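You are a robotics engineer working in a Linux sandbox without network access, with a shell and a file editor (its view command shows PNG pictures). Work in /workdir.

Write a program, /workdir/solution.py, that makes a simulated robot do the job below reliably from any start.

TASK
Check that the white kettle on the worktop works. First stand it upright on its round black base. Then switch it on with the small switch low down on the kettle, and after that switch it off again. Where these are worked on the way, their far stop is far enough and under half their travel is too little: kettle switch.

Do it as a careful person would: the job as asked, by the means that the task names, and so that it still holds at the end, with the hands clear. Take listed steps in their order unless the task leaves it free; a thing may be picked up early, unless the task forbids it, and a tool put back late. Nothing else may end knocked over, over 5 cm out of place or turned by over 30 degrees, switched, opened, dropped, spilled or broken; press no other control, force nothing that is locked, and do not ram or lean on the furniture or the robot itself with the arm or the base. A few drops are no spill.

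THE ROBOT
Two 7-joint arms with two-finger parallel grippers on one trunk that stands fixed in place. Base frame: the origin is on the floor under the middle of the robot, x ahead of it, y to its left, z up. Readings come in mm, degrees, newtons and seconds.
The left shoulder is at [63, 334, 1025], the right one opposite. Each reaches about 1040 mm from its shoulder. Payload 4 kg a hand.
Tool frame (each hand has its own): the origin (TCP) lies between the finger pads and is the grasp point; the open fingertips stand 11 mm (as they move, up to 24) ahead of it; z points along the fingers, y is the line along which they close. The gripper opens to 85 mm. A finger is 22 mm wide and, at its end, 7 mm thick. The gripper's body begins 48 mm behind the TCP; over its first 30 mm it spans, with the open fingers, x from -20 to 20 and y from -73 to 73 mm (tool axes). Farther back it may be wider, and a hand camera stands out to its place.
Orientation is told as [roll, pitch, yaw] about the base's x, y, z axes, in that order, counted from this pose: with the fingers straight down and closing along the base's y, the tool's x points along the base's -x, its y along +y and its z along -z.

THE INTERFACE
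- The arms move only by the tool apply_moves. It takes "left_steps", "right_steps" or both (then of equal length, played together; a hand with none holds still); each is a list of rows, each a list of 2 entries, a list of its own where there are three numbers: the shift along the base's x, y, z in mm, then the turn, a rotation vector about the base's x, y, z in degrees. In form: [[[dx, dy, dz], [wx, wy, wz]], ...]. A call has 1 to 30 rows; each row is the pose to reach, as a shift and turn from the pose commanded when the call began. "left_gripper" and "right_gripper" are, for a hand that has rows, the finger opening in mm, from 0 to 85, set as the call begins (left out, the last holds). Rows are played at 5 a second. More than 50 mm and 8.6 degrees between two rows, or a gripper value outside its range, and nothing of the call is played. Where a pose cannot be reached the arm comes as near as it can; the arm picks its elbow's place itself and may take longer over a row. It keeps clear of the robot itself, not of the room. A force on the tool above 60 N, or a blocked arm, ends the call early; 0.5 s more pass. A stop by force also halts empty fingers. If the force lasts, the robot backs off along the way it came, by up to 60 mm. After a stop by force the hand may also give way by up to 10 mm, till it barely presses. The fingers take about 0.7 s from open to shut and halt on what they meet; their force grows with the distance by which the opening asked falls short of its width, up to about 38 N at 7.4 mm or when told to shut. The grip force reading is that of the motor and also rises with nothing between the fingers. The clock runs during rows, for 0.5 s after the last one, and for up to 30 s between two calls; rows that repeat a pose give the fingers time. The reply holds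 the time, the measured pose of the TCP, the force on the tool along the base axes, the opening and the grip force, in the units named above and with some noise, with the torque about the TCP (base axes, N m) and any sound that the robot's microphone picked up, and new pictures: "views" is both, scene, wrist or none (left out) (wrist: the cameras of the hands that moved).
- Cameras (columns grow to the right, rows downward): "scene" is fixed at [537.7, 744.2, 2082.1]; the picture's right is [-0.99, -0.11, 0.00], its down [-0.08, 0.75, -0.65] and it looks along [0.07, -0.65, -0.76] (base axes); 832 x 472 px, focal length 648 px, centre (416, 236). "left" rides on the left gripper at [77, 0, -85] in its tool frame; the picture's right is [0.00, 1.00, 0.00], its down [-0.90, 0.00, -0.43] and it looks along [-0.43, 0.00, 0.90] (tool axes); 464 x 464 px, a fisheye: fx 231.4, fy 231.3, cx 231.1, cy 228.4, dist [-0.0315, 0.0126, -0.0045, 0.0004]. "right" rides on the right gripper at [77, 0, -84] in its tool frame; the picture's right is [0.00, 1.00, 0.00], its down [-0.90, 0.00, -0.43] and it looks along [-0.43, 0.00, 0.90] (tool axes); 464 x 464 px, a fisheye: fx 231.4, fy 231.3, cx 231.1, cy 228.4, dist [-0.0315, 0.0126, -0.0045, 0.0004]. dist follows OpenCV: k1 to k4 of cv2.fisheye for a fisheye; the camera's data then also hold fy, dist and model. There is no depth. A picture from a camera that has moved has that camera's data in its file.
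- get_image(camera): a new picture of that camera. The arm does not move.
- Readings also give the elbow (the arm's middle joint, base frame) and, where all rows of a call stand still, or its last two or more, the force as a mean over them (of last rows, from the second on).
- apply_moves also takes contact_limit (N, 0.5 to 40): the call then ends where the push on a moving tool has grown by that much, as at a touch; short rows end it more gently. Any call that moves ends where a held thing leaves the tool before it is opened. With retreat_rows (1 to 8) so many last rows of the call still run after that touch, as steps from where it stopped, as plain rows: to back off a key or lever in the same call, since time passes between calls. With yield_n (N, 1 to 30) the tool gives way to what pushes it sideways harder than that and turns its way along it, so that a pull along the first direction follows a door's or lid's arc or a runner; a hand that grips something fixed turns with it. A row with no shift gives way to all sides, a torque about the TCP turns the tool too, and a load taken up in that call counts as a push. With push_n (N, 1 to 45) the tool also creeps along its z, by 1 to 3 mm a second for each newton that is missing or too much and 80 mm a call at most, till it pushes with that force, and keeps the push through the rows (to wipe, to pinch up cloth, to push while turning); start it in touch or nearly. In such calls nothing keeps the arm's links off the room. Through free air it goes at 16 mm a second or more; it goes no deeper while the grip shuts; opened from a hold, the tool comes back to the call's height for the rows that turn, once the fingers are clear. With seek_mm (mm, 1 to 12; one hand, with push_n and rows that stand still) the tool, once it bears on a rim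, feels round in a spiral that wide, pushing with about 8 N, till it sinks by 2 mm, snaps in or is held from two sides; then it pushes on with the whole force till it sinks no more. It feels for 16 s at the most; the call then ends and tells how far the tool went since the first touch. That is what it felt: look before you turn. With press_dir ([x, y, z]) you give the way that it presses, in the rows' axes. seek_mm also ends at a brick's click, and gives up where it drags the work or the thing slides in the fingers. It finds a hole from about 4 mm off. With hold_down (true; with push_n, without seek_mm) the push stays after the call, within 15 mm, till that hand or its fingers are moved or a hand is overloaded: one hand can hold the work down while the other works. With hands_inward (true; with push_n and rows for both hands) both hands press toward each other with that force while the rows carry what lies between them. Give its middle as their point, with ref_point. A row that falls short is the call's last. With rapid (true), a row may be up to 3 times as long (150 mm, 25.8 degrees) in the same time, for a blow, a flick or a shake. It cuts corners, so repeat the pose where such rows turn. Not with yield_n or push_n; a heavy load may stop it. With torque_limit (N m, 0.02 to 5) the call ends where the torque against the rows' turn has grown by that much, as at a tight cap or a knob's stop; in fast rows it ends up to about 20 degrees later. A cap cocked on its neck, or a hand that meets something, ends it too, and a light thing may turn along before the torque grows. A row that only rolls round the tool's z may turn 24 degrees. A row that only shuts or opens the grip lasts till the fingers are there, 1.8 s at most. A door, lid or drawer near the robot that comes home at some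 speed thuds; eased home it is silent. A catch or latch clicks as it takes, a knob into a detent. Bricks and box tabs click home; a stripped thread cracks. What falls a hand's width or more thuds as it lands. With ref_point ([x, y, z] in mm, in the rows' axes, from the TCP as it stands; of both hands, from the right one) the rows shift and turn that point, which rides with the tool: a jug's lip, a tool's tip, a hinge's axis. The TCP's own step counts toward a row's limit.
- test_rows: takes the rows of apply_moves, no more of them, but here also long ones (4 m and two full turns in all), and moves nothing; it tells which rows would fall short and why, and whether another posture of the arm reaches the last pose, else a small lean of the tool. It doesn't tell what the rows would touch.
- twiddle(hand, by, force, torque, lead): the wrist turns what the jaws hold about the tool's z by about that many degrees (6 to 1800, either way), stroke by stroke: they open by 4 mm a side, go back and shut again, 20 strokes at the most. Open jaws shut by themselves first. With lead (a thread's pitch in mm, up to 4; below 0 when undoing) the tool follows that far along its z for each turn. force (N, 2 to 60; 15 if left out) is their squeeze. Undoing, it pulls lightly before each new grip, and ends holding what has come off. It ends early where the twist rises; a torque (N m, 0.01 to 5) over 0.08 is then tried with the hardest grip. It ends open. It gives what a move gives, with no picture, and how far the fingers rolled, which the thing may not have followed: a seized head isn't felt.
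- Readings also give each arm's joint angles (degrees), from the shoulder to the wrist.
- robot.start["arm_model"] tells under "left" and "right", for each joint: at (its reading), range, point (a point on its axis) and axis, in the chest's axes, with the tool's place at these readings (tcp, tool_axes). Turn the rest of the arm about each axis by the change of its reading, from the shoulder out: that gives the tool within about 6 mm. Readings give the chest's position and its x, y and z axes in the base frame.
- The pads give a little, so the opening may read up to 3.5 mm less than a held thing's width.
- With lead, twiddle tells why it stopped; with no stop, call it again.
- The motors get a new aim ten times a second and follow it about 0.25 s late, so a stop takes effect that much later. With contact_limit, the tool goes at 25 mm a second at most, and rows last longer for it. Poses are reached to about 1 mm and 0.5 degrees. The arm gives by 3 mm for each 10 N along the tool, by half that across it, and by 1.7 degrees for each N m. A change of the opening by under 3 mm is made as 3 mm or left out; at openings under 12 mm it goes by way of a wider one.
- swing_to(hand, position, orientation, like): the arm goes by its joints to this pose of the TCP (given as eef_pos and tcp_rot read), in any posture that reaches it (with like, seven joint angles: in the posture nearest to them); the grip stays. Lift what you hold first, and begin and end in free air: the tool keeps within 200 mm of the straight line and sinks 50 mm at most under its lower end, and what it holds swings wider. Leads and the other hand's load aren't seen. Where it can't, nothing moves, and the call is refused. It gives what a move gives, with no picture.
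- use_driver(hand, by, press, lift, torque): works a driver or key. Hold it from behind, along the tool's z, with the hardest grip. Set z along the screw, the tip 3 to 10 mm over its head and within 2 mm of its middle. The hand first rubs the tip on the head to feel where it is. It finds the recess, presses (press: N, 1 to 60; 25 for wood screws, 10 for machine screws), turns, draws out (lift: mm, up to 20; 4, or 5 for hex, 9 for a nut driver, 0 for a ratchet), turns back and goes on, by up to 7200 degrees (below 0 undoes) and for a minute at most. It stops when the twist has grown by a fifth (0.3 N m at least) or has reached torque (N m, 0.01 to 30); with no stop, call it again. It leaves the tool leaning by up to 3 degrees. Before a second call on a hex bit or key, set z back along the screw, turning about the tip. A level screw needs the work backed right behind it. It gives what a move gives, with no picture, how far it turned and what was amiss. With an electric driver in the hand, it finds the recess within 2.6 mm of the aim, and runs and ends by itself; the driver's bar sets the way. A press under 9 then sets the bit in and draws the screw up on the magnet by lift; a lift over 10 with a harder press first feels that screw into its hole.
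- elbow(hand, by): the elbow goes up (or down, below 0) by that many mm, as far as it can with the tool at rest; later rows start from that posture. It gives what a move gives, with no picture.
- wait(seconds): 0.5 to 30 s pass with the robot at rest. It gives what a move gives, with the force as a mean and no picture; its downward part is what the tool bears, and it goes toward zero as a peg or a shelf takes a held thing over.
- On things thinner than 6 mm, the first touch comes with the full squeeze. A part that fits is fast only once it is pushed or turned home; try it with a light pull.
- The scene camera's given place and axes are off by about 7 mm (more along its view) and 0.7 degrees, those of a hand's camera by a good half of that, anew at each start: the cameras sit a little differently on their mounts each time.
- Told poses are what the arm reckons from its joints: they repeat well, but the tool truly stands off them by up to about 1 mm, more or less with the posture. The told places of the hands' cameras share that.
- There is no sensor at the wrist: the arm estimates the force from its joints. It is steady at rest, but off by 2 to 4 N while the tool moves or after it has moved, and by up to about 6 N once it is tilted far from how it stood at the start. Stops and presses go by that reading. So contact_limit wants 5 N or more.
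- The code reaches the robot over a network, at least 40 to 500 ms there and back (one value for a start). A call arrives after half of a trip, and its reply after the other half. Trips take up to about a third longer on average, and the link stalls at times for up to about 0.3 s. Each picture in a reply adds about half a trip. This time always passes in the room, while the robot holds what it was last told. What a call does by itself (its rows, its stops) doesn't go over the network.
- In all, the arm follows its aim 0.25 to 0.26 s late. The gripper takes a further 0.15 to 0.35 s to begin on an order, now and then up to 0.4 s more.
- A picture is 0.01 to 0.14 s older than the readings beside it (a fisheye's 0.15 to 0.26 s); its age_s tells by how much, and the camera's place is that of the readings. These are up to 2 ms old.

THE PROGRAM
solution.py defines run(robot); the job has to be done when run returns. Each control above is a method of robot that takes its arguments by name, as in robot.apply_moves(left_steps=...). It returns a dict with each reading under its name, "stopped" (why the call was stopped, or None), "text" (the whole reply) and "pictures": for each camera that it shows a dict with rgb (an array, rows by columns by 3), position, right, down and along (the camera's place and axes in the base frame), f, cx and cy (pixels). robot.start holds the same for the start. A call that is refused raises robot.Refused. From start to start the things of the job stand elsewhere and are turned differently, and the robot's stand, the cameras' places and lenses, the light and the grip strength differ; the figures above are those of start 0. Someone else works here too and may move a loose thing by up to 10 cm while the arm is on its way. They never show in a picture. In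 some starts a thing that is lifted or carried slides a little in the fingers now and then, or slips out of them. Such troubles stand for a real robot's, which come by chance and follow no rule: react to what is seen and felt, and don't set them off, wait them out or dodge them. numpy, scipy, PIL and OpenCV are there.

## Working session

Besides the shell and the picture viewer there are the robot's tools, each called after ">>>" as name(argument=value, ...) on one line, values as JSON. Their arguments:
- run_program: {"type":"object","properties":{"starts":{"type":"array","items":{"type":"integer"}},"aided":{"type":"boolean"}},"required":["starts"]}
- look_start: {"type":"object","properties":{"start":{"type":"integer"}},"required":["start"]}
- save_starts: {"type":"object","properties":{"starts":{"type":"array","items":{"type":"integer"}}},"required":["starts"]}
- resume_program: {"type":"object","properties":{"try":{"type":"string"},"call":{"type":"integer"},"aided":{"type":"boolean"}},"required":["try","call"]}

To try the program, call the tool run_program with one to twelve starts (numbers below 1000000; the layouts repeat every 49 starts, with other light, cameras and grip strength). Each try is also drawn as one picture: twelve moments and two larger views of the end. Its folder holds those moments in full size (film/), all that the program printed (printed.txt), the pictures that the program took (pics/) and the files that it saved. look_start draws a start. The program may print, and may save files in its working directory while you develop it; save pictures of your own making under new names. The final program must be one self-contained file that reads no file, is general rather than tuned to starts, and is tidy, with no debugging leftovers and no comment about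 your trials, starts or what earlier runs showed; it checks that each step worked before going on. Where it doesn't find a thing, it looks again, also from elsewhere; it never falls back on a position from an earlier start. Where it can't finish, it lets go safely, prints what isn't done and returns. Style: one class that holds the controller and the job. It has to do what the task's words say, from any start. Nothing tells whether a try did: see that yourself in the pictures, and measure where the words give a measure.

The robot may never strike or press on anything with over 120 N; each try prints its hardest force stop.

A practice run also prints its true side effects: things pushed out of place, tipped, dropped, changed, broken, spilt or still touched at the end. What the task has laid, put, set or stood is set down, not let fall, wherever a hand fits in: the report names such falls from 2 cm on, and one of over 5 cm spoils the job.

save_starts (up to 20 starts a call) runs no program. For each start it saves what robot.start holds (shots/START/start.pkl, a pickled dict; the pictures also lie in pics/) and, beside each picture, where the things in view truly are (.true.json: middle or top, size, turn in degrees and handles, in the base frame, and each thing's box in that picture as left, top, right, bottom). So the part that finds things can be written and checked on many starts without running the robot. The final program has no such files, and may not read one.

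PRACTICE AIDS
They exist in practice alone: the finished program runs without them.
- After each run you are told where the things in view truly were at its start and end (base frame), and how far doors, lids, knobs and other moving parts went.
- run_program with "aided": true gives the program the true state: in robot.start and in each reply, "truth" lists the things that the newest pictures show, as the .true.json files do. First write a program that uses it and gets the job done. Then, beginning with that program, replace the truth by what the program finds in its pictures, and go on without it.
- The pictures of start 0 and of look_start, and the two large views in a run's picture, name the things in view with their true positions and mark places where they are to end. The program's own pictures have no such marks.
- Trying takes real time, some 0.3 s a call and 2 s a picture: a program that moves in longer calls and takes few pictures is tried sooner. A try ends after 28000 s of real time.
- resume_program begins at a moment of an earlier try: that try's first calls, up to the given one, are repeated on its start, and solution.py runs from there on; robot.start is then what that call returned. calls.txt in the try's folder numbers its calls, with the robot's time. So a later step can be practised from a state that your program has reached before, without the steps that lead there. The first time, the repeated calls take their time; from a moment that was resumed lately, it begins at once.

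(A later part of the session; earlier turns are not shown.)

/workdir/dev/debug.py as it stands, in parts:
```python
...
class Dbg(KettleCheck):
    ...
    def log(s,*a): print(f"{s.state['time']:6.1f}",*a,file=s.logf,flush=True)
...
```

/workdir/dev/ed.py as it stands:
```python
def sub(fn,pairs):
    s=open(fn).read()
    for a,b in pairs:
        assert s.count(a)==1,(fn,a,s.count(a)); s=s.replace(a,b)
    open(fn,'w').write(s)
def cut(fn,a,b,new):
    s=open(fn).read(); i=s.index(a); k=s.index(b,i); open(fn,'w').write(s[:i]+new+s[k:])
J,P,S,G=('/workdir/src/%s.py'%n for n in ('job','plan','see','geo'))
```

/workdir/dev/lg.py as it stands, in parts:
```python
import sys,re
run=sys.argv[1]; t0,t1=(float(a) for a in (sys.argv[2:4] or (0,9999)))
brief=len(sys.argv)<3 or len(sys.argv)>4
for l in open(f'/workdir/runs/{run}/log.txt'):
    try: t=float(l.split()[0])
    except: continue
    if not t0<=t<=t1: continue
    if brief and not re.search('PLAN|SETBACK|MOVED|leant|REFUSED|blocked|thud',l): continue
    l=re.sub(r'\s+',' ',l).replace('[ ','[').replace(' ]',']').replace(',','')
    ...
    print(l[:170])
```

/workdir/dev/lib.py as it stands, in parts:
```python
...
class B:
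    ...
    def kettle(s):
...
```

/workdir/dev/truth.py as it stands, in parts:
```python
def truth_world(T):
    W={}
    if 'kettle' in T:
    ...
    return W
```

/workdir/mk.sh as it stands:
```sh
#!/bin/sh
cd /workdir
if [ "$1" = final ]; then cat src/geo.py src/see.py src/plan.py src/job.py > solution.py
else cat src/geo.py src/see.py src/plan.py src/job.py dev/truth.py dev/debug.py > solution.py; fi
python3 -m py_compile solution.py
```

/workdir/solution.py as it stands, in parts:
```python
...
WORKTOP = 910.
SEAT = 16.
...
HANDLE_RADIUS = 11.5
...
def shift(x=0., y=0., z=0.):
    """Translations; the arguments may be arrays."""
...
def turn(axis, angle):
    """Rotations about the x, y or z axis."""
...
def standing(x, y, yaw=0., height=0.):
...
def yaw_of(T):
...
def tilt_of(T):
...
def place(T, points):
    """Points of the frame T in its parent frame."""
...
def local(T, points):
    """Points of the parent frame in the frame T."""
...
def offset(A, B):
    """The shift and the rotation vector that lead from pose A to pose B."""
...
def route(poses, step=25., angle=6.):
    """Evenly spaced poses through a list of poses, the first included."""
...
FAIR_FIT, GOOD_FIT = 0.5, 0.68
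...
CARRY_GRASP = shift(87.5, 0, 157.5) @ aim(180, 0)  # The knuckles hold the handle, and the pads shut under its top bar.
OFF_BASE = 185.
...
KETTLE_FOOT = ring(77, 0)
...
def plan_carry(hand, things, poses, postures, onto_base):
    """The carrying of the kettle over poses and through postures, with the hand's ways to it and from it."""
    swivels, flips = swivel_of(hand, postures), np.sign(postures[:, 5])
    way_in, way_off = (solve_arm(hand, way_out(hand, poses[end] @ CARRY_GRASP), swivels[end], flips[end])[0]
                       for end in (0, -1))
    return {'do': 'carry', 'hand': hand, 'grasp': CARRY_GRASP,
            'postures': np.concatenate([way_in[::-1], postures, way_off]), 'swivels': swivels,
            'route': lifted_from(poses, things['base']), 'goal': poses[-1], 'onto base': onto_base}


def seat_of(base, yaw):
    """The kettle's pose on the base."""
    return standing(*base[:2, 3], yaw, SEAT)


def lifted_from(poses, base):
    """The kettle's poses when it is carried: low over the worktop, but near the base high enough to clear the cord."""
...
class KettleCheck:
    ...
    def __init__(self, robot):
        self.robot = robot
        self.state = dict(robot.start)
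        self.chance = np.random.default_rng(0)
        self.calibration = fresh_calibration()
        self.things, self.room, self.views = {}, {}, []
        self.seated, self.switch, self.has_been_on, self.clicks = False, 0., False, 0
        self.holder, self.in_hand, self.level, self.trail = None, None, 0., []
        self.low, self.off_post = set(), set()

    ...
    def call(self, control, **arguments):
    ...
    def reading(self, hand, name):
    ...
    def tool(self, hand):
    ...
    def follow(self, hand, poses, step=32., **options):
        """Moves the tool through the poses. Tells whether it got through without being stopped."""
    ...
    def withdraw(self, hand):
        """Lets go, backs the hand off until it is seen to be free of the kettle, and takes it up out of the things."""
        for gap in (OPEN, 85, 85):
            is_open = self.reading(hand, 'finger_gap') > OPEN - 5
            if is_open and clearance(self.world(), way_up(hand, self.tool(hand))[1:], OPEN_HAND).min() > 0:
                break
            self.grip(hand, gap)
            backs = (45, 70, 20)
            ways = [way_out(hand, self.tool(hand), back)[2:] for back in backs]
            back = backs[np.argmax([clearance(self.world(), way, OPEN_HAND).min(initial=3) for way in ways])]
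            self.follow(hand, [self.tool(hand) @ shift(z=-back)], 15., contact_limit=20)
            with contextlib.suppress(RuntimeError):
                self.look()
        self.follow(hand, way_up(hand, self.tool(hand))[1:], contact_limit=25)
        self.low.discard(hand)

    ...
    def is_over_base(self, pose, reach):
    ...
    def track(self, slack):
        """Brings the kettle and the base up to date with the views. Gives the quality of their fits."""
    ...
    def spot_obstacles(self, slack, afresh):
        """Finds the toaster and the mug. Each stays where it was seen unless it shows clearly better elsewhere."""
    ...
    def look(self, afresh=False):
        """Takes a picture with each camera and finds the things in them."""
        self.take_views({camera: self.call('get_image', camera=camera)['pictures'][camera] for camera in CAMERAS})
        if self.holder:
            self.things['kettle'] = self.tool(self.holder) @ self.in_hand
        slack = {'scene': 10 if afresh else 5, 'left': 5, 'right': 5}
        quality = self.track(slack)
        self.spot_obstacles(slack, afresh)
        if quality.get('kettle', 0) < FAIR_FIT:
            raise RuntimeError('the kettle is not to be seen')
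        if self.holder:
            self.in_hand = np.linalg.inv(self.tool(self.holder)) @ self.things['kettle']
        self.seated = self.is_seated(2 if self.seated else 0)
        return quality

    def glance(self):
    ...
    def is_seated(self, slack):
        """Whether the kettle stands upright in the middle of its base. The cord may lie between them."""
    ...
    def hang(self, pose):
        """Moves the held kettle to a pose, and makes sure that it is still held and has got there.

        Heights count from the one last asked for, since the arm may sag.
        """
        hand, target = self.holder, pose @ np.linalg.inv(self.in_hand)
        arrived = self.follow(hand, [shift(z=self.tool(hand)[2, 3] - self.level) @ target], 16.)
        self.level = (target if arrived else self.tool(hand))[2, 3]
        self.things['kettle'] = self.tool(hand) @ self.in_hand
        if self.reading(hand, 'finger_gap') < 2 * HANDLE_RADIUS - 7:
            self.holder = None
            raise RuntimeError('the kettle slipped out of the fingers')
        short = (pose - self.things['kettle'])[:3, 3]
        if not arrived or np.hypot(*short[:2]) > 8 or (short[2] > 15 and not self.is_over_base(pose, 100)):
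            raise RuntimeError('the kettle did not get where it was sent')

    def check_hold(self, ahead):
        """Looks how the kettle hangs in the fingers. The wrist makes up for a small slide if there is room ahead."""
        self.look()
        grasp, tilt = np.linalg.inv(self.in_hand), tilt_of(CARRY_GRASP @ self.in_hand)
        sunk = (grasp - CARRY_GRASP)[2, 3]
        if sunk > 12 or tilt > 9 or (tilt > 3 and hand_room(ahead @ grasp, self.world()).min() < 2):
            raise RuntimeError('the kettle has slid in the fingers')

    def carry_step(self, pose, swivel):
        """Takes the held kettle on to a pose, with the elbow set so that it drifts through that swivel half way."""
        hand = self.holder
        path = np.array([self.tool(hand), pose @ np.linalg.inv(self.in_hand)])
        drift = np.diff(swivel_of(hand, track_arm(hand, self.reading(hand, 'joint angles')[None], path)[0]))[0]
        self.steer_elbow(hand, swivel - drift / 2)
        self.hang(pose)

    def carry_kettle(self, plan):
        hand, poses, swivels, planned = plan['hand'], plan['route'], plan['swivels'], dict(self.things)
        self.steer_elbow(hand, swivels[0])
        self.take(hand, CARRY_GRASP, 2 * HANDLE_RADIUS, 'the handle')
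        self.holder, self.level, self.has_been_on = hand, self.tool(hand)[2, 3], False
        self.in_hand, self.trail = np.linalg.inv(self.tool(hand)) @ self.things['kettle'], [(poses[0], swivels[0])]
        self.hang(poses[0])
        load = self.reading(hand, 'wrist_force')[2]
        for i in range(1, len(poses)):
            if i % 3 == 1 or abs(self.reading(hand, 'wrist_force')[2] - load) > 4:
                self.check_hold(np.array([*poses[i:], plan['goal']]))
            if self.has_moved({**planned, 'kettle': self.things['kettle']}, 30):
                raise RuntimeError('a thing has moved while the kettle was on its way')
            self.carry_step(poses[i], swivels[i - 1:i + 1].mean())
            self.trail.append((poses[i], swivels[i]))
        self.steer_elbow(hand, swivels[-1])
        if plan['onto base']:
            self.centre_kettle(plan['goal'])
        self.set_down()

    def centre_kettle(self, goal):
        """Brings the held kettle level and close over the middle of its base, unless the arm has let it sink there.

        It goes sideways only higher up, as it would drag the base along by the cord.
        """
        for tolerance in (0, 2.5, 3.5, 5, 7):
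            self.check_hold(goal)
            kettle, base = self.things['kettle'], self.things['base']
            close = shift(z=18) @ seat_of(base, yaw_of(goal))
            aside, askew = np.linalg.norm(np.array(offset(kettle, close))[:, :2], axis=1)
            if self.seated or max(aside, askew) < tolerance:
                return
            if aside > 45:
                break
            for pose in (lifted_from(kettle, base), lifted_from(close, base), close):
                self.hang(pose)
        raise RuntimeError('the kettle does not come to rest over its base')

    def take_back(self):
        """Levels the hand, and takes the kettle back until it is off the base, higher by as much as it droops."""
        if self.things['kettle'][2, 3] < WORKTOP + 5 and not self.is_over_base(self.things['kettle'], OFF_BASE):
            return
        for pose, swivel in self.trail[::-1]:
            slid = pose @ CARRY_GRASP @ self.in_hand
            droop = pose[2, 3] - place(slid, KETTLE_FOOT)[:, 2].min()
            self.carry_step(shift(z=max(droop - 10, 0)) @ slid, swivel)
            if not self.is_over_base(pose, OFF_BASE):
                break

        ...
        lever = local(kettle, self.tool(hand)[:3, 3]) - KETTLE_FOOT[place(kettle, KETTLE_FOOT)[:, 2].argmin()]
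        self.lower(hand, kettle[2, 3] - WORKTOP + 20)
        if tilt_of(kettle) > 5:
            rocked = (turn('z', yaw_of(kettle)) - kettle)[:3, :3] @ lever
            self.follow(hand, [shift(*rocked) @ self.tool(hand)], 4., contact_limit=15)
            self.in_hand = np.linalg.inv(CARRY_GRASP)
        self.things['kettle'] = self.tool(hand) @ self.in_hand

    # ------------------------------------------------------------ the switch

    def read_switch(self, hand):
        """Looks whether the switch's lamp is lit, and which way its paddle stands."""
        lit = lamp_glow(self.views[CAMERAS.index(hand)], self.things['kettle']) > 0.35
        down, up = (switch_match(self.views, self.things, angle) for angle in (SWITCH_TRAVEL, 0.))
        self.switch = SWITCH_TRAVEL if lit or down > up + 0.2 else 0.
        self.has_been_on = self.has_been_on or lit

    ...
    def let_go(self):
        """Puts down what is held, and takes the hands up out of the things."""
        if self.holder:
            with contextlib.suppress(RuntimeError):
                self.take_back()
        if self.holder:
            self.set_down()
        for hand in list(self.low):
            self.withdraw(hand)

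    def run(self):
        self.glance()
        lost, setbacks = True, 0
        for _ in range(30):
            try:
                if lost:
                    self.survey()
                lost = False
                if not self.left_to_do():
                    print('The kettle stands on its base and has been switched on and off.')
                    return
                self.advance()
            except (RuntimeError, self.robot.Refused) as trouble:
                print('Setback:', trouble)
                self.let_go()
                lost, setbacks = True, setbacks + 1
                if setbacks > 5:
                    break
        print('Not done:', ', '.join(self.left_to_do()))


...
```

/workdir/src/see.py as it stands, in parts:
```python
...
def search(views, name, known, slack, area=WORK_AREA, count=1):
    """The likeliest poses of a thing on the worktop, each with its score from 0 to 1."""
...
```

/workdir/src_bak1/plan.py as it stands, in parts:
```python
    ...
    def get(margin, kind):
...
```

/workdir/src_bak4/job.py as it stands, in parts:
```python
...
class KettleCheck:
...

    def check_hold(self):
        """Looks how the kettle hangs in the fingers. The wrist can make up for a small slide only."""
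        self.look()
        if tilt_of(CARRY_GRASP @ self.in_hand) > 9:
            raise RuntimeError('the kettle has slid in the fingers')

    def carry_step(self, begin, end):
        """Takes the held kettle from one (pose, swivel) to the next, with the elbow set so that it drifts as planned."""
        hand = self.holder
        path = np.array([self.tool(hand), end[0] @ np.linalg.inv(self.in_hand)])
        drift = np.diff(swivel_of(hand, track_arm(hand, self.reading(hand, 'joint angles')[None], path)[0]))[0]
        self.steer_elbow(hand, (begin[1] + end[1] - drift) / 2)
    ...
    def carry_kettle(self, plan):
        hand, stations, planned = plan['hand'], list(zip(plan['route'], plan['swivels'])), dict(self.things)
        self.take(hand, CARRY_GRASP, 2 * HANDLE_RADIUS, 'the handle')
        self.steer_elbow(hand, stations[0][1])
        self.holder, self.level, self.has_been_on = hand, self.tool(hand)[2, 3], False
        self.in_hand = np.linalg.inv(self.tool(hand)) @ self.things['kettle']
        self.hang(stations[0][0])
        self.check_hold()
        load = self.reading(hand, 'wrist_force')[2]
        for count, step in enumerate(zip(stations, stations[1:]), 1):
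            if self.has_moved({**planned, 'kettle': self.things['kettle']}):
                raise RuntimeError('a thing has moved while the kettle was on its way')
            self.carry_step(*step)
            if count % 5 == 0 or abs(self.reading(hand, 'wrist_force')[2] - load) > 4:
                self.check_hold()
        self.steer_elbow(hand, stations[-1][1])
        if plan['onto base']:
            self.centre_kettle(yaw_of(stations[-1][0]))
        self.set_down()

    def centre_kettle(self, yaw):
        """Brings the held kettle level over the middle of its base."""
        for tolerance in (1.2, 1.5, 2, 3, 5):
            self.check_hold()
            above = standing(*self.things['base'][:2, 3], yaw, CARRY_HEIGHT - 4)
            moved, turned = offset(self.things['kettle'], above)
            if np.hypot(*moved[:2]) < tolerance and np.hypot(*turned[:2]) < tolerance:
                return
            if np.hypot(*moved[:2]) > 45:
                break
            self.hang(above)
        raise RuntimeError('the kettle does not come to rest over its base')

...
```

View /workdir/runs/035_start994/film.png

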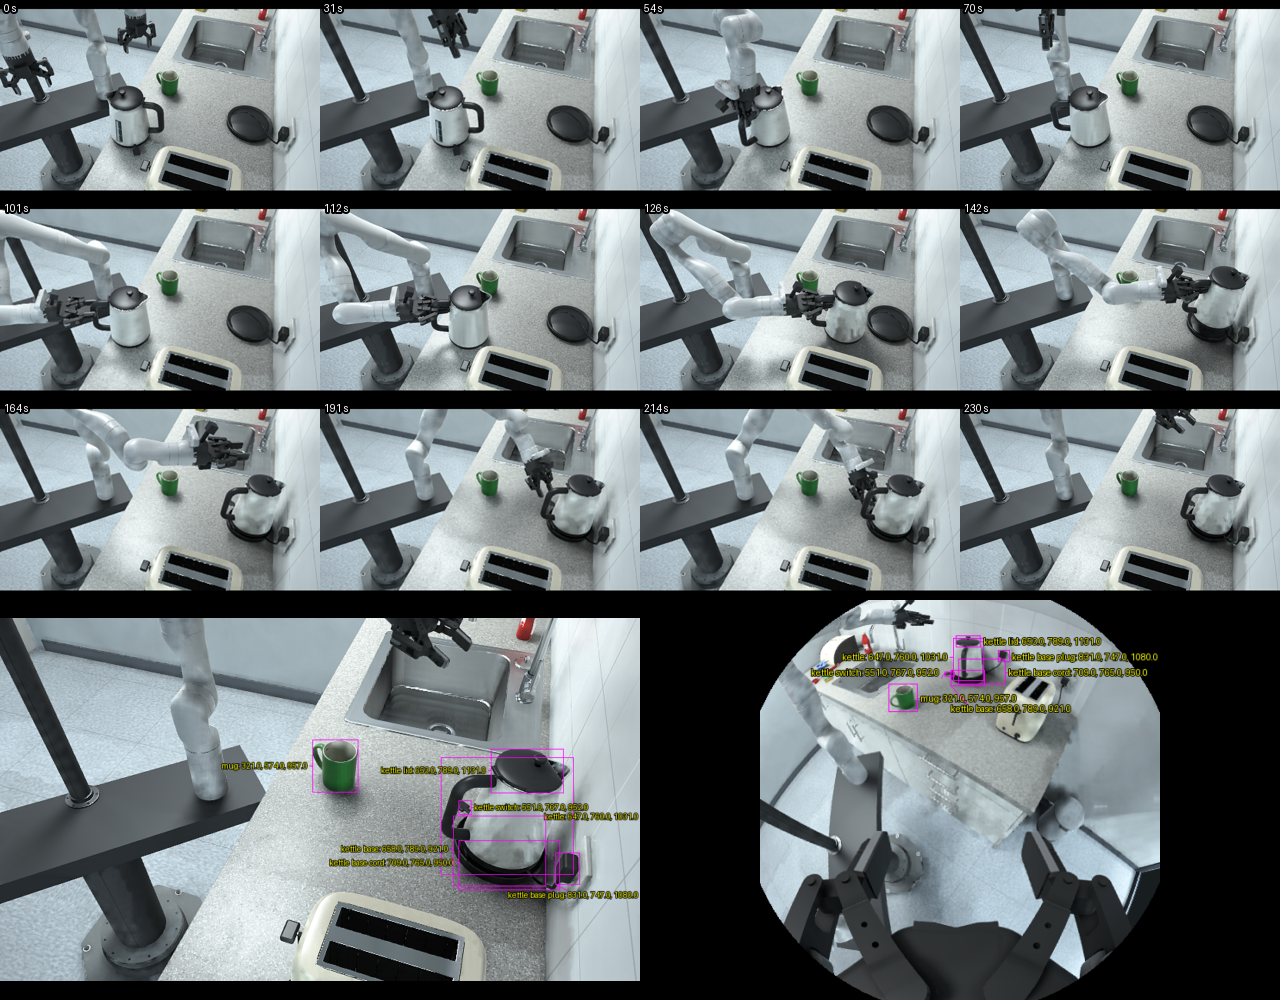

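View /workdir/runs/035_start985/film.png

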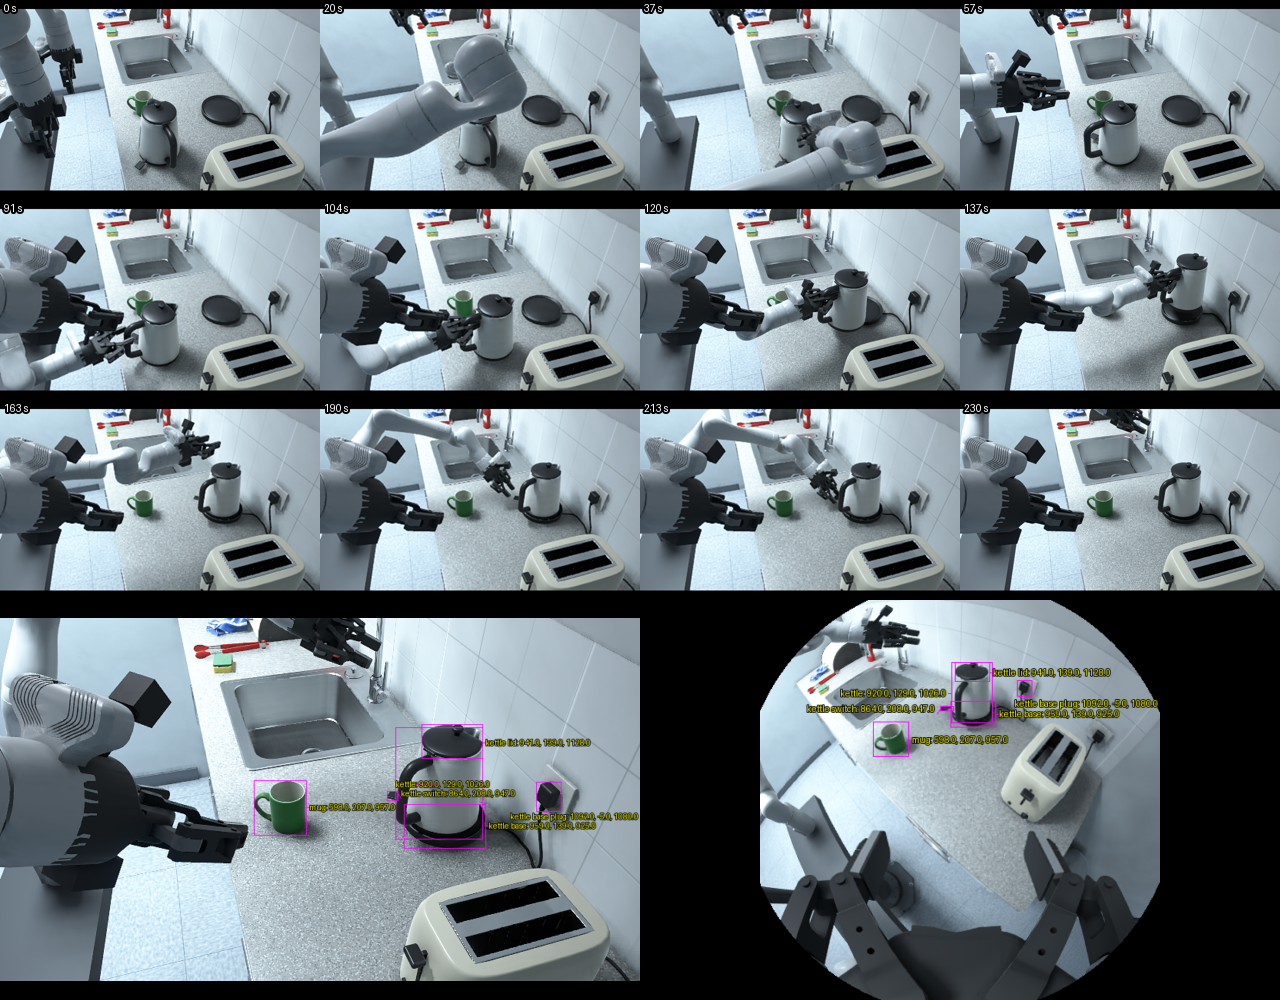

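```bash
cd /workdir && cp solution.py out/final_035.py && ./mk.sh && echo ok
```

```text
ok
```

>>> run_program(starts=[985,1019,1023,994], aided=true)

```text
start 985: the program ran to its end; ended at 227 s after 130 calls; force stops 0; side effects: none; picture: runs/036_start985/film.png
truly, at the start (base frame, mm): kettle middle [641.0, -55.0, 1008.0], turned -80.0 degrees; kettle base top [956.0, 131.0, 930.0], turned -166.0 degrees; kettle switch middle [550.0, -96.0, 932.0], turned to -0.0 degrees (shut 0.0, open 14.0); kettle lid middle [637.0, -28.0, 1109.0], turned to -0.0 degrees (shut 0.0, open 82.0); mug middle [598.0, 207.0, 957.0], turned 164.0 degrees
truly, at the end (base frame, mm): kettle middle [924.0, 124.0, 1026.0], turned -159.0 degrees; kettle switch middle [870.0, 206.0, 947.0], turned to 0.0 degrees (shut 0.0, open 14.0); kettle lid middle [946.0, 134.0, 1128.0], turned to -0.0 degrees (shut 0.0, open 82.0); mug middle [598.0, 207.0, 957.0], turned 164.0 degrees; kettle base middle [958.0, 137.0, 925.0], turned -82.0 degrees; kettle base plug middle [1092.0, -5.0, 1080.0], turned -86.0 degrees
truly, parts that move: kettle switch turns from 0 (shut) to 14 (open) degrees: -0 at the start, -0 to 14 on the way, 0 at the end; kettle lid turns from 0 (shut) to 82 (open) degrees: -0 at the start, -0 to -0 on the way, -0 at the end; toaster browning dial turns from 0 (shut) to 250 (open) degrees: 100 at the start, 100 to 100 on the way, 100 at the end; toaster lever slides from 0 (shut) to 76 (open) mm: -0 at the start, -0 to -0 on the way, -0 at the end; top pantry unit drawer slides from 0 (shut) to 475 (open) mm: 0 at the start, 0 to 0 on the way, 0 at the end; toaster cancel button slides from 0 (shut) to 2 (open) mm: -0 at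 the start, -0 to -0 on the way, -0 at the end; second pantry unit drawer slides from 0 (shut) to 475 (open) mm: 0 at the start, 0 to 0 on the way, 0 at the end
The kettle stands on its base and has been switched on and off.

start 1019: the program ran to its end; ended at 382 s after 200 calls; force stops 0; side effects: none; picture: runs/036_start1019/film.png
truly, at the start (base frame, mm): kettle middle [538.0, 7.0, 1008.0], turned -55.0 degrees; kettle base top [944.0, 192.0, 928.0], turned 129.0 degrees; kettle switch middle [472.0, -67.0, 932.0], turned to -0.0 degrees (shut 0.0, open 14.0); kettle lid middle [522.0, 31.0, 1109.0], turned to -0.0 degrees (shut 0.0, open 82.0); mug middle [569.0, 222.0, 957.0], turned 161.0 degrees; toaster browning dial middle [672.0, -296.0, 948.0], turned to 100.0 degrees (shut 0.0, open 250.0)
truly, at the end (base frame, mm): kettle middle [914.0, 180.0, 1025.0], turned -161.0 degrees; kettle switch middle [861.0, 263.0, 948.0], turned to 0.0 degrees (shut 0.0, open 14.0); kettle lid middle [940.0, 191.0, 1126.0], turned to -0.0 degrees (shut 0.0, open 82.0); toaster browning dial middle [672.0, -296.0, 948.0], turned to 100.0 degrees (shut 0.0, open 250.0); toaster lever middle [780.0, -263.0, 1036.0], slid to -0.0 (shut 0.0, open 76.0); mug middle [569.0, 222.0, 957.0], turned 161.0 degrees; kettle base middle [943.0, 193.0, 923.0], turned -142.0 degrees
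truly, parts that move: kettle switch turns from 0 (shut) to 14 (open) degrees: -0 at the start, -0 to 14 on the way, 0 at the end; kettle lid turns from 0 (shut) to 82 (open) degrees: -0 at the start, -0 to -0 on the way, -0 at the end; toaster browning dial turns from 0 (shut) to 250 (open) degrees: 100 at the start, 100 to 100 on the way, 100 at the end; toaster lever slides from 0 (shut) to 76 (open) mm: -0 at the start, -0 to -0 on the way, -0 at the end; toaster cancel button slides from 0 (shut) to 2 (open) mm: -0 at the start, -0 to -0 on the way, -0 at the end; tap lever turns from 0 (shut) to 40 (open) degrees: -0 at the start, -0 to -0 on the way, -0 at the end
Setback: the kettle has slid in the fingers
The kettle stands on its base and has been switched on and off.

start 1023: the program ran to its end; ended at 278 s after 141 calls; force stops 0; side effects: none; picture: runs/036_start1023/film.png
truly, at the start (base frame, mm): kettle middle [626.0, 491.0, 1008.0], turned 29.0 degrees; kettle base top [853.0, 227.0, 931.0], turned -44.0 degrees; kettle switch middle [694.0, 418.0, 932.0], turned to -0.0 degrees (shut 0.0, open 14.0); kettle lid middle [602.0, 477.0, 1109.0], turned to -0.0 degrees (shut 0.0, open 82.0); toaster lever middle [562.0, 168.0, 1036.0], slid to -0.0 (shut 0.0, open 76.0); toaster middle [586.0, 148.0, 1005.0], turned -131.0 degrees; toaster browning dial middle [460.0, 217.0, 948.0], turned to 100.0 degrees (shut 0.0, open 250.0); toaster plug middle [713.0, -79.0, 1080.0], turned -131.0 degrees; toaster cord middle [710.0, -31.0, 944.0]
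truly, at the end (base frame, mm): kettle middle [825.0, 230.0, 1027.0], turned 174.0 degrees; kettle switch middle [811.0, 331.0, 956.0], turned to 0.0 degrees (shut 0.0, open 14.0); kettle lid middle [852.0, 222.0, 1128.0], turned to -0.0 degrees (shut 0.0, open 82.0); kettle base plug middle [928.0, 171.0, 1080.0], turned -131.0 degrees; toaster lever middle [562.0, 168.0, 1036.0], slid to -0.0 (shut 0.0, open 76.0); toaster plug middle [713.0, -79.0, 1080.0], turned -131.0 degrees; toaster middle [586.0, 148.0, 1005.0], turned -131.0 degrees; kettle base cord middle [908.0, 244.0, 939.0]; kettle base middle [860.0, 232.0, 925.0], turned 54.0 degrees; mug middle [729.0, 671.0, 957.0], turned 119.0 degrees
truly, parts that move: kettle switch turns from 0 (shut) to 14 (open) degrees: -0 at the start, -0 to 14 on the way, 0 at the end; kettle lid turns from 0 (shut) to 82 (open) degrees: -0 at the start, -0 to -0 on the way, -0 at the end; toaster lever slides from 0 (shut) to 76 (open) mm: -0 at the start, -0 to -0 on the way, -0 at the end; toaster browning dial turns from 0 (shut) to 250 (open) degrees: 100 at the start, 100 to 100 on the way, 100 at the end; toaster cancel button slides from 0 (shut) to 2 (open) mm: -0 at the start, -0 to -0 on the way, -0 at the end; top pantry unit drawer slides from 0 (shut) to 475 (open) mm: 0 at the start, 0 to 0 on the way, 0 at the end
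The kettle stands on its base and has been switched on and off.

start 994: the program ran to its end; ended at 226 s after 143 calls; force stops 0; side effects: none; picture: runs/036_start994/film.png
truly, at the start (base frame, mm): kettle middle [506.0, 357.0, 1008.0], turned 51.0 degrees; kettle base top [658.0, 789.0, 927.0], turned 102.0 degrees; kettle switch middle [597.0, 315.0, 932.0], turned to -0.0 degrees (shut 0.0, open 14.0); kettle lid middle [488.0, 335.0, 1109.0], turned to -0.0 degrees (shut 0.0, open 82.0); mug middle [321.0, 574.0, 957.0], turned -154.0 degrees
truly, at the end (base frame, mm): kettle middle [646.0, 759.0, 1031.0], turned -109.0 degrees; kettle switch middle [549.0, 766.0, 952.0], turned to 0.0 degrees (shut 0.0, open 14.0); kettle lid middle [653.0, 787.0, 1131.0], turned to -0.0 degrees (shut 0.0, open 82.0); mug middle [321.0, 574.0, 957.0], turned -154.0 degrees; kettle base plug middle [831.0, 747.0, 1080.0], turned -44.0 degrees; kettle base cord middle [708.0, 764.0, 950.0]; kettle base middle [658.0, 789.0, 921.0], turned -168.0 degrees
truly, parts that move: kettle switch turns from 0 (shut) to 14 (open) degrees: -0 at the start, -0 to 14 on the way, 0 at the end; kettle lid turns from 0 (shut) to 82 (open) degrees: -0 at the start, -0 to -0 on the way, -0 at the end; toaster lever slides from 0 (shut) to 76 (open) mm: -0 at the start, -0 to -0 on the way, -0 at the end; toaster browning dial turns from 0 (shut) to 250 (open) degrees: 100 at the start, 100 to 100 on the way, 100 at the end; top pantry unit drawer slides from 0 (shut) to 475 (open) mm: 0 at the start, 0 to 0 on the way, 0 at the end; toaster cancel button slides from 0 (shut) to 2 (open) mm: -0 at the start, -0 to -0 on the way, -0 at the end; second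 pantry unit drawer slides from 0 (shut) to 475 (open) mm: 0 at the start, 0 to 0 on the way, 0 at the end
The kettle stands on its base and has been switched on and off.
```

```bash
cd /workdir && python3 dev/sum.py 036; for s in 985 1023 994; do echo $s; python3 dev/lg.py 036_start$s 0 999 | grep LOOK | tail -10 | cut -c1-140; done
```

```text
985(5) 12 r turn -80 | 57 l carry | 161 l switch  off2 z3 t2.6 DONE
994(14) 14 l turn -160 | 69 l carry | 162 l switch ref3 off1 z9 t1.9 DONE
1019(39) 12 l turn -40 | 53 r carry | 148 l carry | 200 !the kettle has slid in the fingers | 230 l carry | 311 l switch ref3 off4 z3 t1.2 DONE
1023(43) 14 l turn 100 | 61 l carry | 161 l turn 50 | 205 l switch  off2 z4 t2.5 DONE
985
 130 LOOK12 k q0.82 [893 100 975] y-160 t0 err[1 0 -0 -0] ; b q0.78 [957 131 912] t2 err[1 0 2 0] tt0 0.1s 
 135 LOOK13 k q0.81 [957 132 976] y-160 t0 err[0 -0 -0 -0] ; b q0.79 [958 133 912] t2 err[2 2 2 0] tt0 0.1s 
 141 LOOK14 k q0.83 [958 131 944] y-161 t0 err[1 0 0 0] ; b q0.84 [957 132 912] t2 err[1 1 2 0] tt0 0.1s 
 150 LOOK15 k q0.89 [957 134 929] y-159 t2 err[4 -1 1 0] ; b q0.80 [959 137 912] t2 err[3 6 2 0] tt3 0.2s 
 161 LOOK16 k q0.89 [958 134 929] y-159 t2 err[5 -1 1 0] ; b q0.84 [959 137 912] t2 err[3 6 2 0] tt3 0.1s 
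 172 LOOK17 k q0.90 [958 134 929] y-159 t2 err[5 -0 1 0] ; b q0.86 [959 136 912] t2 err[3 5 2 0] tt3 0.1s 
 187 LOOK18 k q0.88 [958 134 929] y-159 t2 err[5 -0 1 0] ; b q0.89 [959 136 912] t2 err[3 5 2 0] tt3 0.1s 
 199 LOOK19 k q0.88 [958 135 929] y-159 t2 err[5 -0 1 0] ; b q0.91 [959 136 912] t2 err[3 5 2 0] tt3 0.1s 
 211 LOOK20 k q0.89 [957 135 929] y-159 t2 err[5 0 1 0] ; b q0.90 [959 137 912] t2 err[3 6 2 0] tt2 0.1s 
 225 LOOK21 k q0.91 [958 135 928] y-159 t2 err[5 0 0 0] ; b q0.84 [959 136 912] t2 err[3 5 2 0] tt2 0.1s 
1023
 161 LOOK16 k q0.87 [854 231 930] y125 t2 err[2 3 -0 -0] ; b q0.58 [854 227 915] t3 err[1 0 5 0] tt3 0.7s 
 167 LOOK17 k q0.88 [854 231 930] y125 t2 err[2 3 -0 -0] ; b q0.65 [854 227 915] t3 err[1 0 5 0] tt3 0.7s 
 177 LOOK18 k q0.89 [853 231 930] y125 t2 err[2 4 -0 -0] ; b q0.57 [854 227 915] t3 err[1 0 5 0] tt3 1.3s 
 195 LOOK19 k q0.95 [856 231 930] y174 t2 err[1 4 1 0] ; b q0.61 [854 227 915] t3 err[1 0 5 0] tt3 1.1s 
 205 LOOK20 k q0.95 [856 231 930] y175 t2 err[2 4 1 0] ; b q0.64 [854 227 915] t3 err[1 0 5 0] tt3 1.0s 
 215 LOOK21 k q0.93 [857 231 931] y175 t2 err[2 4 2 0] ; b q0.66 [854 227 915] t3 err[1 0 5 0] tt3 0.8s 
 230 LOOK22 k q0.90 [857 231 930] y175 t2 err[2 4 1 0] ; b q0.65 [854 227 915] t3 err[1 0 5 0] tt3 1.0s 
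 245 LOOK23 k q0.89 [857 231 929] y174 t2 err[2 5 0 0] ; b q0.75 [860 231 912] t0 err[7 4 2 0] tt3 0.5s 
 260 LOOK24 k q0.89 [857 231 929] y174 t2 err[2 4 0 0] ; b q0.33 [860 231 912] t0 err[7 4 2 0] tt3 1.0s 
 276 LOOK25 k q0.93 [858 231 930] y174 t2 err[2 4 1 0] ; b q0.66 [860 231 912] t0 err[7 4 2 0] tt3 0.9s 
994
 135 LOOK14 k q0.85 [664 732 975] y-109 t0 err[0 0 0 0] ; b q0.66 [659 788 912] t0 err[1 -0 2 0] tt0 1.0s 
 139 LOOK15 k q0.80 [659 787 976] y-109 t0 err[0 1 0 0] ; b q0.69 [659 788 912] t0 err[1 -0 2 0] tt0 0.1s 
 144 LOOK16 k q0.83 [659 788 944] y-109 t0 err[-0 0 0 0] ; b q0.70 [659 787 912] t0 err[1 -1 2 0] tt0 0.1s 
 152 LOOK17 k q0.88 [658 786 933] y-109 t1 err[2 -1 0 0] ; b q0.69 [658 787 912] t0 err[0 -1 2 0] tt2 0.1s 
 162 LOOK18 k q0.89 [659 787 933] y-109 t1 err[3 -0 0 0] ; b q0.72 [659 787 912] t0 err[1 -1 2 0] tt2 0.1s 
 174 LOOK19 k q0.90 [659 787 934] y-109 t1 err[3 -0 1 0] ; b q0.77 [658 788 912] t0 err[0 -0 2 0] tt2 0.1s 
 188 LOOK20 k q0.85 [659 787 932] y-109 t1 err[3 -0 -0 0] ; b q0.42 [658 788 912] t0 err[0 -0 2 0] tt2 1.1s 
 200 LOOK21 k q0.88 [659 787 935] y-109 t1 err[3 -0 2 0] ; b q0.83 [658 789 912] t0 err[0 0 2 0] tt2 0.1s 
 211 LOOK22 k q0.87 [659 787 935] y-109 t1 err[3 -0 2 0] ; b q0.79 [658 789 912] t0 err[0 0 2 0] tt2 0.1s 
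 225 LOOK23 k q0.91 [659 787 934] y-109 t1 err[3 -0 1 0] ; b q0.78 [658 789 912] t0 err[0 0 2 0] tt2 0.1s 
```

```bash
cd /workdir && python3 dev/lg.py 036_start1019 148 222 | cut -c1-150; python3 dev/lg.py 036_start1019 222 300 | grep -E "g 2[0-9]" | sed -n '1,4p;$p'; grep -n -i "gripper.*: 0\|_gripper=0" runs/035_start1019/calls.txt | head; sed -n 60,63p runs/035_start1019/calls.txt | cut -c1-250
```

```text
 148 r 8 [652 -7 1290] F [-1 1 1] g 50 q [62 15 48 106 36 -34 -42] s-14 
 148 LOOK13 k q0.79 [761 69 910] y-145 t0 err[1 0 -0 -0] ; b q0.80 [944 190 911] t1 err[0 -1 1 0] tt0 0.1s 
 148 PLAN left carry to -155 n10 True [74 51 49 50 -126 -73 90] [40 40 40 40 40 40 40 40 40 40] 
 158 swing r 0 [573 -462 1174] F [-1 -0 1] g 50 q [-18 12 13 79 -30 70 57] s-4 
 161 swing r 0 [469 -420 1291] F [-1 0 -1] g 50 q [-45 12 2 69 -51 105 90] s-1 
 163 r 3 [470 -420 1290] F [-1 0 -0] g 84 q [-45 12 2 69 -51 105 90] s-1 
 163 REFUSED swing_to it found no way there; nothing moved left [62 43 42 54 -111 -50 83] from [array([-7 -4 5 76 -24 83 44]) array([-45 12 2 69 -51 1
 169 swing l 0 [768 267 1699] F [1 1 2] g 85 q [24 23 30 43 -63 -6 50] s18 
 174 swing l 0 [651 -6 1290] F [0 -0 1] g 85 q [74 49 45 52 -121 -74 88] s36 
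 174 LOOK14 k q0.78 [761 69 910] y-145 t0 err[1 0 0 -0] ; b q0.78 [945 191 911] t1 err[1 -0 1 0] tt0 0.1s 
 186 l 9 [652 -6 1067] F [-1 0 0] g 50 q [76 63 44 69 -122 -68 62] s38 
 186 LOOK15 k q0.80 [760 69 910] y-146 t0 err[1 0 0 -0] ; b q0.78 [944 191 912] t1 err[0 -0 2 0] tt0 0.1s 
 190 l 3 [688 20 1068] F [-1 -2 -0] g 50 q [72 64 44 69 -120 -64 61] s39 
 192 l 3 [688 19 1067] F [-1 -2 -0] g 22 q [72 63 44 69 -120 -64 61] s38 
 194 l 2 [689 19 1089] F [-1 -0 -14] g 22 q [72 61 44 67 -121 -64 65] s38 t33 
 194 LOOK16 k q0.77 [747 57 916] y-145 t4 err[-5 -5 -0 -0] ; b q0.77 [945 191 912] t1 err[1 -0 2 0] tt4 0.2s 
 197 l 3 [714 37 1107] F [0 -0 -11] g 24 q [70 63 46 67 -118 -62 63] s41 t41 
 199 l 2 [738 38 1120] F [0 -1 -13] g 24 q [72 59 52 77 -108 -47 53] s43 t51 
 200 l 3 [748 76 1137] F [-0 -2 -12] g 24 q [71 57 54 82 -103 -43 49] s44 t60 
 200 LOOK17 k q0.84 [797 104 944] y-155 t10 err[-15 -3 -4 0] ; b q0.69 [945 193 912] t1 err[1 1 2 0] tt10 0.2s 
 200 SETBACK RuntimeError: the kettle has slid in the fingers 
 204 l 3 [742 74 1178] F [-0 -1 1] g 0 q [70 50 51 79 -107 -44 60] s38 t61 STOP3 the held thing left the tool; the commanded pose is now the measured 
 207 l 3 [742 74 1175] F [-1 -2 2] g 50 q [70 50 51 79 -107 -44 59] s38 
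 210 l 3 [701 55 1176] F [2 -0 -1] g 50 q [75 48 50 82 -107 -48 59] s37 
 210 LOOK18 k q0.83 [764 91 910] y-152 t0 err[1 1 0 0] ; b q0.78 [945 191 912] t1 err[1 -0 2 0] tt0 0.5s 
 217 l 4 [701 54 1290] F [-0 -0 -0] g 50 q [72 40 47 72 -111 -53 78] s32 
 260 l 3 [687 49 1069] F [0 -2 -1] g 22 q [72 56 41 84 -105 -56 47] s33 
 262 l 2 [687 49 1091] F [0 0 -13] g 22 q [72 53 40 82 -106 -57 53] s31 t59 
 265 l 2 [707 60 1105] F [1 0 -12] g 22 q [70 54 41 81 -104 -56 52] s32 t57 
 268 l 2 [732 63 1119] F [1 -0 -11] g 22 q [69 49 44 89 -89 -43 41] s32 t49 
 294 l 18 [861 163 1086] F [-0 2 -5] g 22 q [48 56 41 80 -71 -35 26] s33 STOP9 
60 150.6 s swing_to
61 155.9 s swing_to
62 156.3 s get_image
63 156.8 s get_image
```

```bash
cd /workdir && cat > dev/t21.py <<'E'
import glob,re,sys,numpy as np
for d in sorted(glob.glob(f'/workdir/runs/{sys.argv[1]}_*')):
    carries=[];cur=None
    for l in open(d+'/log.txt'):
        if 'PLAN' in l: cur=[] if 'carry' in l else None; carries+=[cur] if cur is not None else []
        m=re.search(r'F \[.*, (\S+)\] g (\S+) q .* t-?\d+',l)
        if cur is not None:
            if m: cur.append(('g',float(m[2])))
            elif 'LOOK' in l and cur and (m:=re.search(r'k q\S+ \[.*?(\S+) *\] y\S+ t(\S+)',l)) and held: cur.append(('t',float(m[2])))
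            if ' g ' in l: held=bool(re.search(r' t-?\d+ ',l))
    out=[]
    for c in carries:
        g=[v for k,v in c if k=='g']; t=[v for k,v in c if k=='t']
        if g: out.append(f"g{g[0]}..{max(g)} t{max(t,default=0)}")
    print(d.split('start')[1],' | '.join(out),end=' ;; ')
E
python3 dev/t21.py '03[1-6]'; echo; grep -E "^ *19[0-9]\.|^ *20[0-4]\." runs/036_start1019/log.txt | cut -c1-120
```

```text
15 g23.0..23.0 t1.0 | g23.0..23.0 t0.3 ;; 18 g22.7..22.7 t0.8 ;; 34 g23.1..23.1 t3.0 ;; 60 g22.8..22.8 t0.8 ;; 76 g22.8..22.8 t0.8 ;; 93 g22.8..22.8 t1.2 ;; 10 g22.9..23.3 t1.5 ;; 17 g22.8..22.8 t0.9 ;; 23 g22.4..22.4 t0 | g22.9..22.9 t0.8 ;; 24 g22.3..22.3 t1.5 ;; 26 g23.3..23.3 t1.0 ;; 31 g22.4..22.4 t1.5 ;; 36 g23.6..23.6 t1.0 ;; 4 g23.1..23.1 t1.3 ;; 40 g23.2..25.1 t8.3 | g23.2..23.2 t1.3 ;; 45 g23.1..23.1 t0.9 ;; 46 g23.2..23.2 t1.4 ;; 48 g22.3..22.3 t0.7 ;; 159 g22.8..22.8 t0.7 ;; 160 g22.9..22.9 t0.9 ;; 163 g22.8..22.8 t0.7 ;; 167 g22.7..22.7 t0.5 ;; 169 g22.3..22.3 t1.0 ;; 172 g23.2..23.2 t0.5 ;; 175 g22.8..22.8 t0.5 ;; 176 g22.7..22.7 t1.2 ;; 179 g23.2..23.2 t0.6 ;; 180 g23.2..23.2 t0.7 ;; 185 g22.7..22.7 t0.8 ;; 188 g22.7..22.7 t0.5 ;; 147 g22.4..22.4 t0.4 ;; 148 g22.7..22.7 t1.0 ;; 149 g22.0..22.0 t1.7 ;; 150 g22.8..22.8 t1.8 ;; 154 g22.8..22.8 t1.0 ;; 166 g22.4..22.4 t0.5 ;; 168 g23.1..23.1 t0.4 | g23.1..23.1 t1.4 ;; 177 g22.9..22.9 t1.1 ;; 182 g22.8..22.8 t1.6 ;; 194 g23.2..23.2 t0.5 ;; 
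 190.5   apply l 3 [ 688   20 1068] F [-1.5, -2.7, -0.5] g 50.3 q [  72   64   44   69 -120  -64   61] s39   
 192.7   apply l 3 [ 688   19 1067] F [-1.8, -2.9, -0.7] g 22.8 q [  72   63   44   69 -120  -64   61] s38   
 194.0   apply l 2 [ 689   19 1089] F [-1.1, -0.9, -14.0] g 22.8 q [  72   61   44   67 -121  -64   65] s38 t33  
 194.0 LOOK16 k q0.77 [747.9  57.6 916.4] y-145 t4.4 err[-5.5 -5.2 -0.6 -0.4] ; b q0.77 [945.2 191.6 912.4] y0 t1.2 err[
 197.4   apply l 3 [ 714   37 1107] F [0.9, -0.3, -11.0] g 24.8 q [  70   63   46   67 -118  -62   63] s41 t41  
 199.4   apply l 2 [ 738   38 1120] F [0.3, -1.4, -13.3] g 24.0 q [  72   59   52   77 -108  -47   53] s43 t51  
 200.9   apply l 3 [ 748   76 1137] F [-0.6, -2.7, -12.0] g 24.0 q [  71   57   54   82 -103  -43   49] s44 t60  
 200.9 LOOK17 k q0.84 [797.4 104.7 944. ] y-155 t10.2 err[-15.7  -3.4  -4.    0.1] ; b q0.69 [945.5 193.1 912.4] y0 t1.2
 200.9 SETBACK RuntimeError: the kettle has slid in the fingers
 204.6   apply l 3 [ 742   74 1178] F [-0.6, -1.9, 1.3] g 0.0 q [  70   50   51   79 -107  -44   60] s38 t61  stopped inTraceback (most recent call last):
  File "/workdir/dev/t21.py", line 4, in <module>
    for l in open(d+'/log.txt'):
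             ~~~~^^^^^^^^^^^^^^
FileNotFoundError: [Errno 2] No such file or directory: '/workdir/runs/035_start1017/log.txt'
```

```bash
cd /workdir && ls -t dev/exp*.py | head -3; cat $(ls -t dev/exp*.py | head -1)
```

```text
dev/exp13.py
dev/exp12.py
dev/exp11.py

def run(robot):
    j=KettleCheck(robot); h='left'; f=open('res.txt','w')
    def rep(tag,o):
        q=j.reading(h,'joint angles')
        print(f"{o['time']:.1f}",tag,j.reading(h,'eef_pos'),'s%.1f'%swivel_of(h,q),(o['stopped'] or '')[:40],file=f,flush=True)
    def swing(s):
        T=j.tool(h); q=j.reading(h,'joint angles'); like=solve_arm(h,T,s,np.sign(q[5]))[0]
        try: rep(f'swing {s}',j.call('swing_to',hand=h,position=T[:3,3].tolist(),orientation=told_angles(T),like=like.tolist()))
        except robot.Refused as e: print(e,file=f)
    def mv(k): rep('move',j.call('apply_moves',left_steps=[[[8*k,6*k,0],[0,0,0]],[[16*k,12*k,0],[0,0,0]]]))
    swing(50); mv(-1); swing(57); mv(1); swing(45); mv(-1); swing(35); mv(-1); swing(25); mv(1); swing(40)
    for k in (1,-1,1,-1):
        mv(k); rep(f'elbow {-k*30}',j.call('elbow',hand=h,by=-30*k))
    for k in (1,-1,1,-1):
        mv(k); rep('wait',j.call('wait',seconds=6)); rep(f'elbow {-k*30}',j.call('elbow',hand=h,by=-30*k))
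```

```bash
cd /workdir && rm -rf src_bak5 && cp -r src src_bak5 && cat > /tmp/e.py <<'E'
exec(open('/workdir/dev/ed.py').read())
sub(J,[
("""        self.seated, self.switch, self.has_been_on, self.clicks = False, 0., False, 0
        self.holder, self.in_hand, self.level, self.trail = None, None, 0., []
""","""        self.seated, self.seatings, self.switch, self.has_been_on, self.clicks = False, 0, 0., False, 0
        self.holder, self.in_hand, self.firm_gap, self.level, self.route = None, None, 0., 0., []
"""),
("""        quality = self.track(slack)
        self.spot_obstacles(slack, afresh)
        if quality.get('kettle', 0) < FAIR_FIT:
            raise RuntimeError('the kettle is not to be seen')
        if self.holder:
            self.in_hand = np.linalg.inv(self.tool(self.holder)) @ self.things['kettle']
        self.seated = self.is_seated(2 if self.seated else 0)
""","""        quality = self.track(slack)
        if self.holder:
            self.in_hand = np.linalg.inv(self.tool(self.holder)) @ self.things['kettle']
            self.check_hold()
        self.spot_obstacles(slack, afresh)
        if quality.get('kettle', 0) < FAIR_FIT:
            raise RuntimeError('the kettle is not to be seen')
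        self.seated = self.is_seated(2 * self.seated + 2 * (self.seatings > 1))
"""),
("""        if self.reading(hand, 'finger_gap') < 2 * HANDLE_RADIUS - 7:
            self.holder = None
            raise RuntimeError('the kettle slipped out of the fingers')
        short =""","""        self.check_hold()
        short ="""),
("""        self.holder, self.level, self.has_been_on = hand, self.tool(hand)[2, 3], False
        self.in_hand, self.trail = np.linalg.inv(self.tool(hand)) @ self.things['kettle'], [(poses[0], swivels[0])]
""","""        self.holder, self.route, self.has_been_on = hand, poses, False
        self.level, self.firm_gap = self.tool(hand)[2, 3], self.reading(hand, 'finger_gap')
        self.in_hand = np.linalg.inv(self.tool(hand)) @ self.things['kettle']
"""),
("                self.check_hold(np.array([*poses[i:], plan['goal']]))\n","                self.look()\n"),
("            self.trail.append((poses[i], swivels[i]))\n",""),
("""            self.centre_kettle(plan['goal'])
""","""            self.centre_kettle(yaw_of(poses[-1]))
            self.seatings += 1
"""),
("def centre_kettle(self, goal):","def centre_kettle(self, yaw):"),
("            self.check_hold(goal)\n","            self.look()\n"),
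("seat_of(base, yaw_of(goal))","seat_of(base, yaw)"),
("                self.take_back()\n","                self.take_aside()\n"),
("setbacks > 5","setbacks > 7"),
])
cut(J,"    def check_hold(self, ahead):","    def carry_step",'''    def check_hold(self):
        """Makes sure that the kettle sits in the fingers as it was taken. A slide also pries them a little apart."""
        parted = self.reading(self.holder, 'finger_gap') - self.firm_gap
        if parted < -7:
            self.holder = None
            raise RuntimeError('the kettle slipped out of the fingers')
        sunk = (np.linalg.inv(self.in_hand) - CARRY_GRASP)[2, 3]
        if parted > 0.6 or sunk > 7 or tilt_of(CARRY_GRASP @ self.in_hand) > 3.5:
            raise RuntimeError('the kettle has slid in the fingers')

''')
cut(J,"    def take_back(self):","    # ------------------------------------------------------------ the switch",'''    def take_aside(self):
        """Takes the held kettle straight to where it can stand: the base's middle if that is near, else off the base."""
        here = self.tool(self.holder) @ np.linalg.inv(CARRY_GRASP)
        places = [self.route[0]] + [pose for pose in self.route if not self.is_over_base(pose, OFF_BASE)]
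        pose = min(places, key=lambda pose: np.linalg.norm(offset(here, pose)))
        if self.is_over_base(here, 60):
            pose = seat_of(self.things['base'], yaw_of(here))
        target = pose @ CARRY_GRASP
        self.hang(shift(z=self.level - target[2, 3]) @ target @ self.in_hand)

    def set_down(self):
        """Lowers the held kettle until it stands. One that hangs askew is then rocked upright over its lowest edge."""
        hand = self.holder
        self.follow(hand, [shift(z=WORKTOP - 20 - self.things['kettle'][2, 3]) @ self.tool(hand)], 3., contact_limit=9)
        with contextlib.suppress(RuntimeError):
            self.look()
        kettle, is_held, self.holder = self.things['kettle'], self.holder, None
        if is_held and tilt_of(kettle) > 5:
            lever = local(kettle, self.tool(hand)[:3, 3]) - KETTLE_FOOT[place(kettle, KETTLE_FOOT)[:, 2].argmin()]
            rocked = (turn('z', yaw_of(kettle)) - kettle)[:3, :3] @ lever
            self.follow(hand, [shift(*rocked) @ self.tool(hand)], 4., contact_limit=15)
            self.things['kettle'] = standing(*kettle[:2, 3], yaw_of(kettle), SEAT * self.is_over_base(kettle, 60))

''')
sub(P,[("""'route': lifted_from(poses, things['base']), 'goal': poses[-1], 'onto""","""'route': lifted_from(poses, things['base']), 'onto""")])
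E
python3 /tmp/e.py && ./mk.sh && grep -n "'goal'\|trail\|self.lower" solution.py; awk 'length>120' src/*.py
cat > dev/exp14.py <<'E'

class Slide(Dbg):
    """provokes slides by loosening the grip at set distances from the base"""
    def __init__(s,robot):
        super().__init__(robot)
        k=int(abs(robot.start['left_eef_pos'][0])*10)%4
        s.at=[[230,110],[150,40],[85,20],[130,70]][k]
    def carry_step(s,pose,swivel):
        super().carry_step(pose,swivel)
        if s.at and s.is_over_base(pose,s.at[0]):
            s.log('PROVOKE',s.at.pop(0),np.linalg.norm((pose-s.things['base'])[:2,3]).round()); h=s.holder
            for g in (18,21.2):
                s.call('apply_moves',**{h+'_steps':[[[0,0,0],[0,0,0]]],h+'_gripper':g})
                if abs(s.reading(h,'finger_gap')-s.firm_gap)>1.2: break
            s.call('apply_moves',**{h+'_steps':[[[0,0,0],[0,0,0]]],h+'_gripper':0})
            s.check_hold()
Dbg0=Dbg
def run(robot):
    d=Slide(robot); d.run()
E
cat dev/exp14.py >> solution.py
```

```text
        """Takes the held kettle straight to where it can stand: the base's middle if that is near, else off the base."""
```

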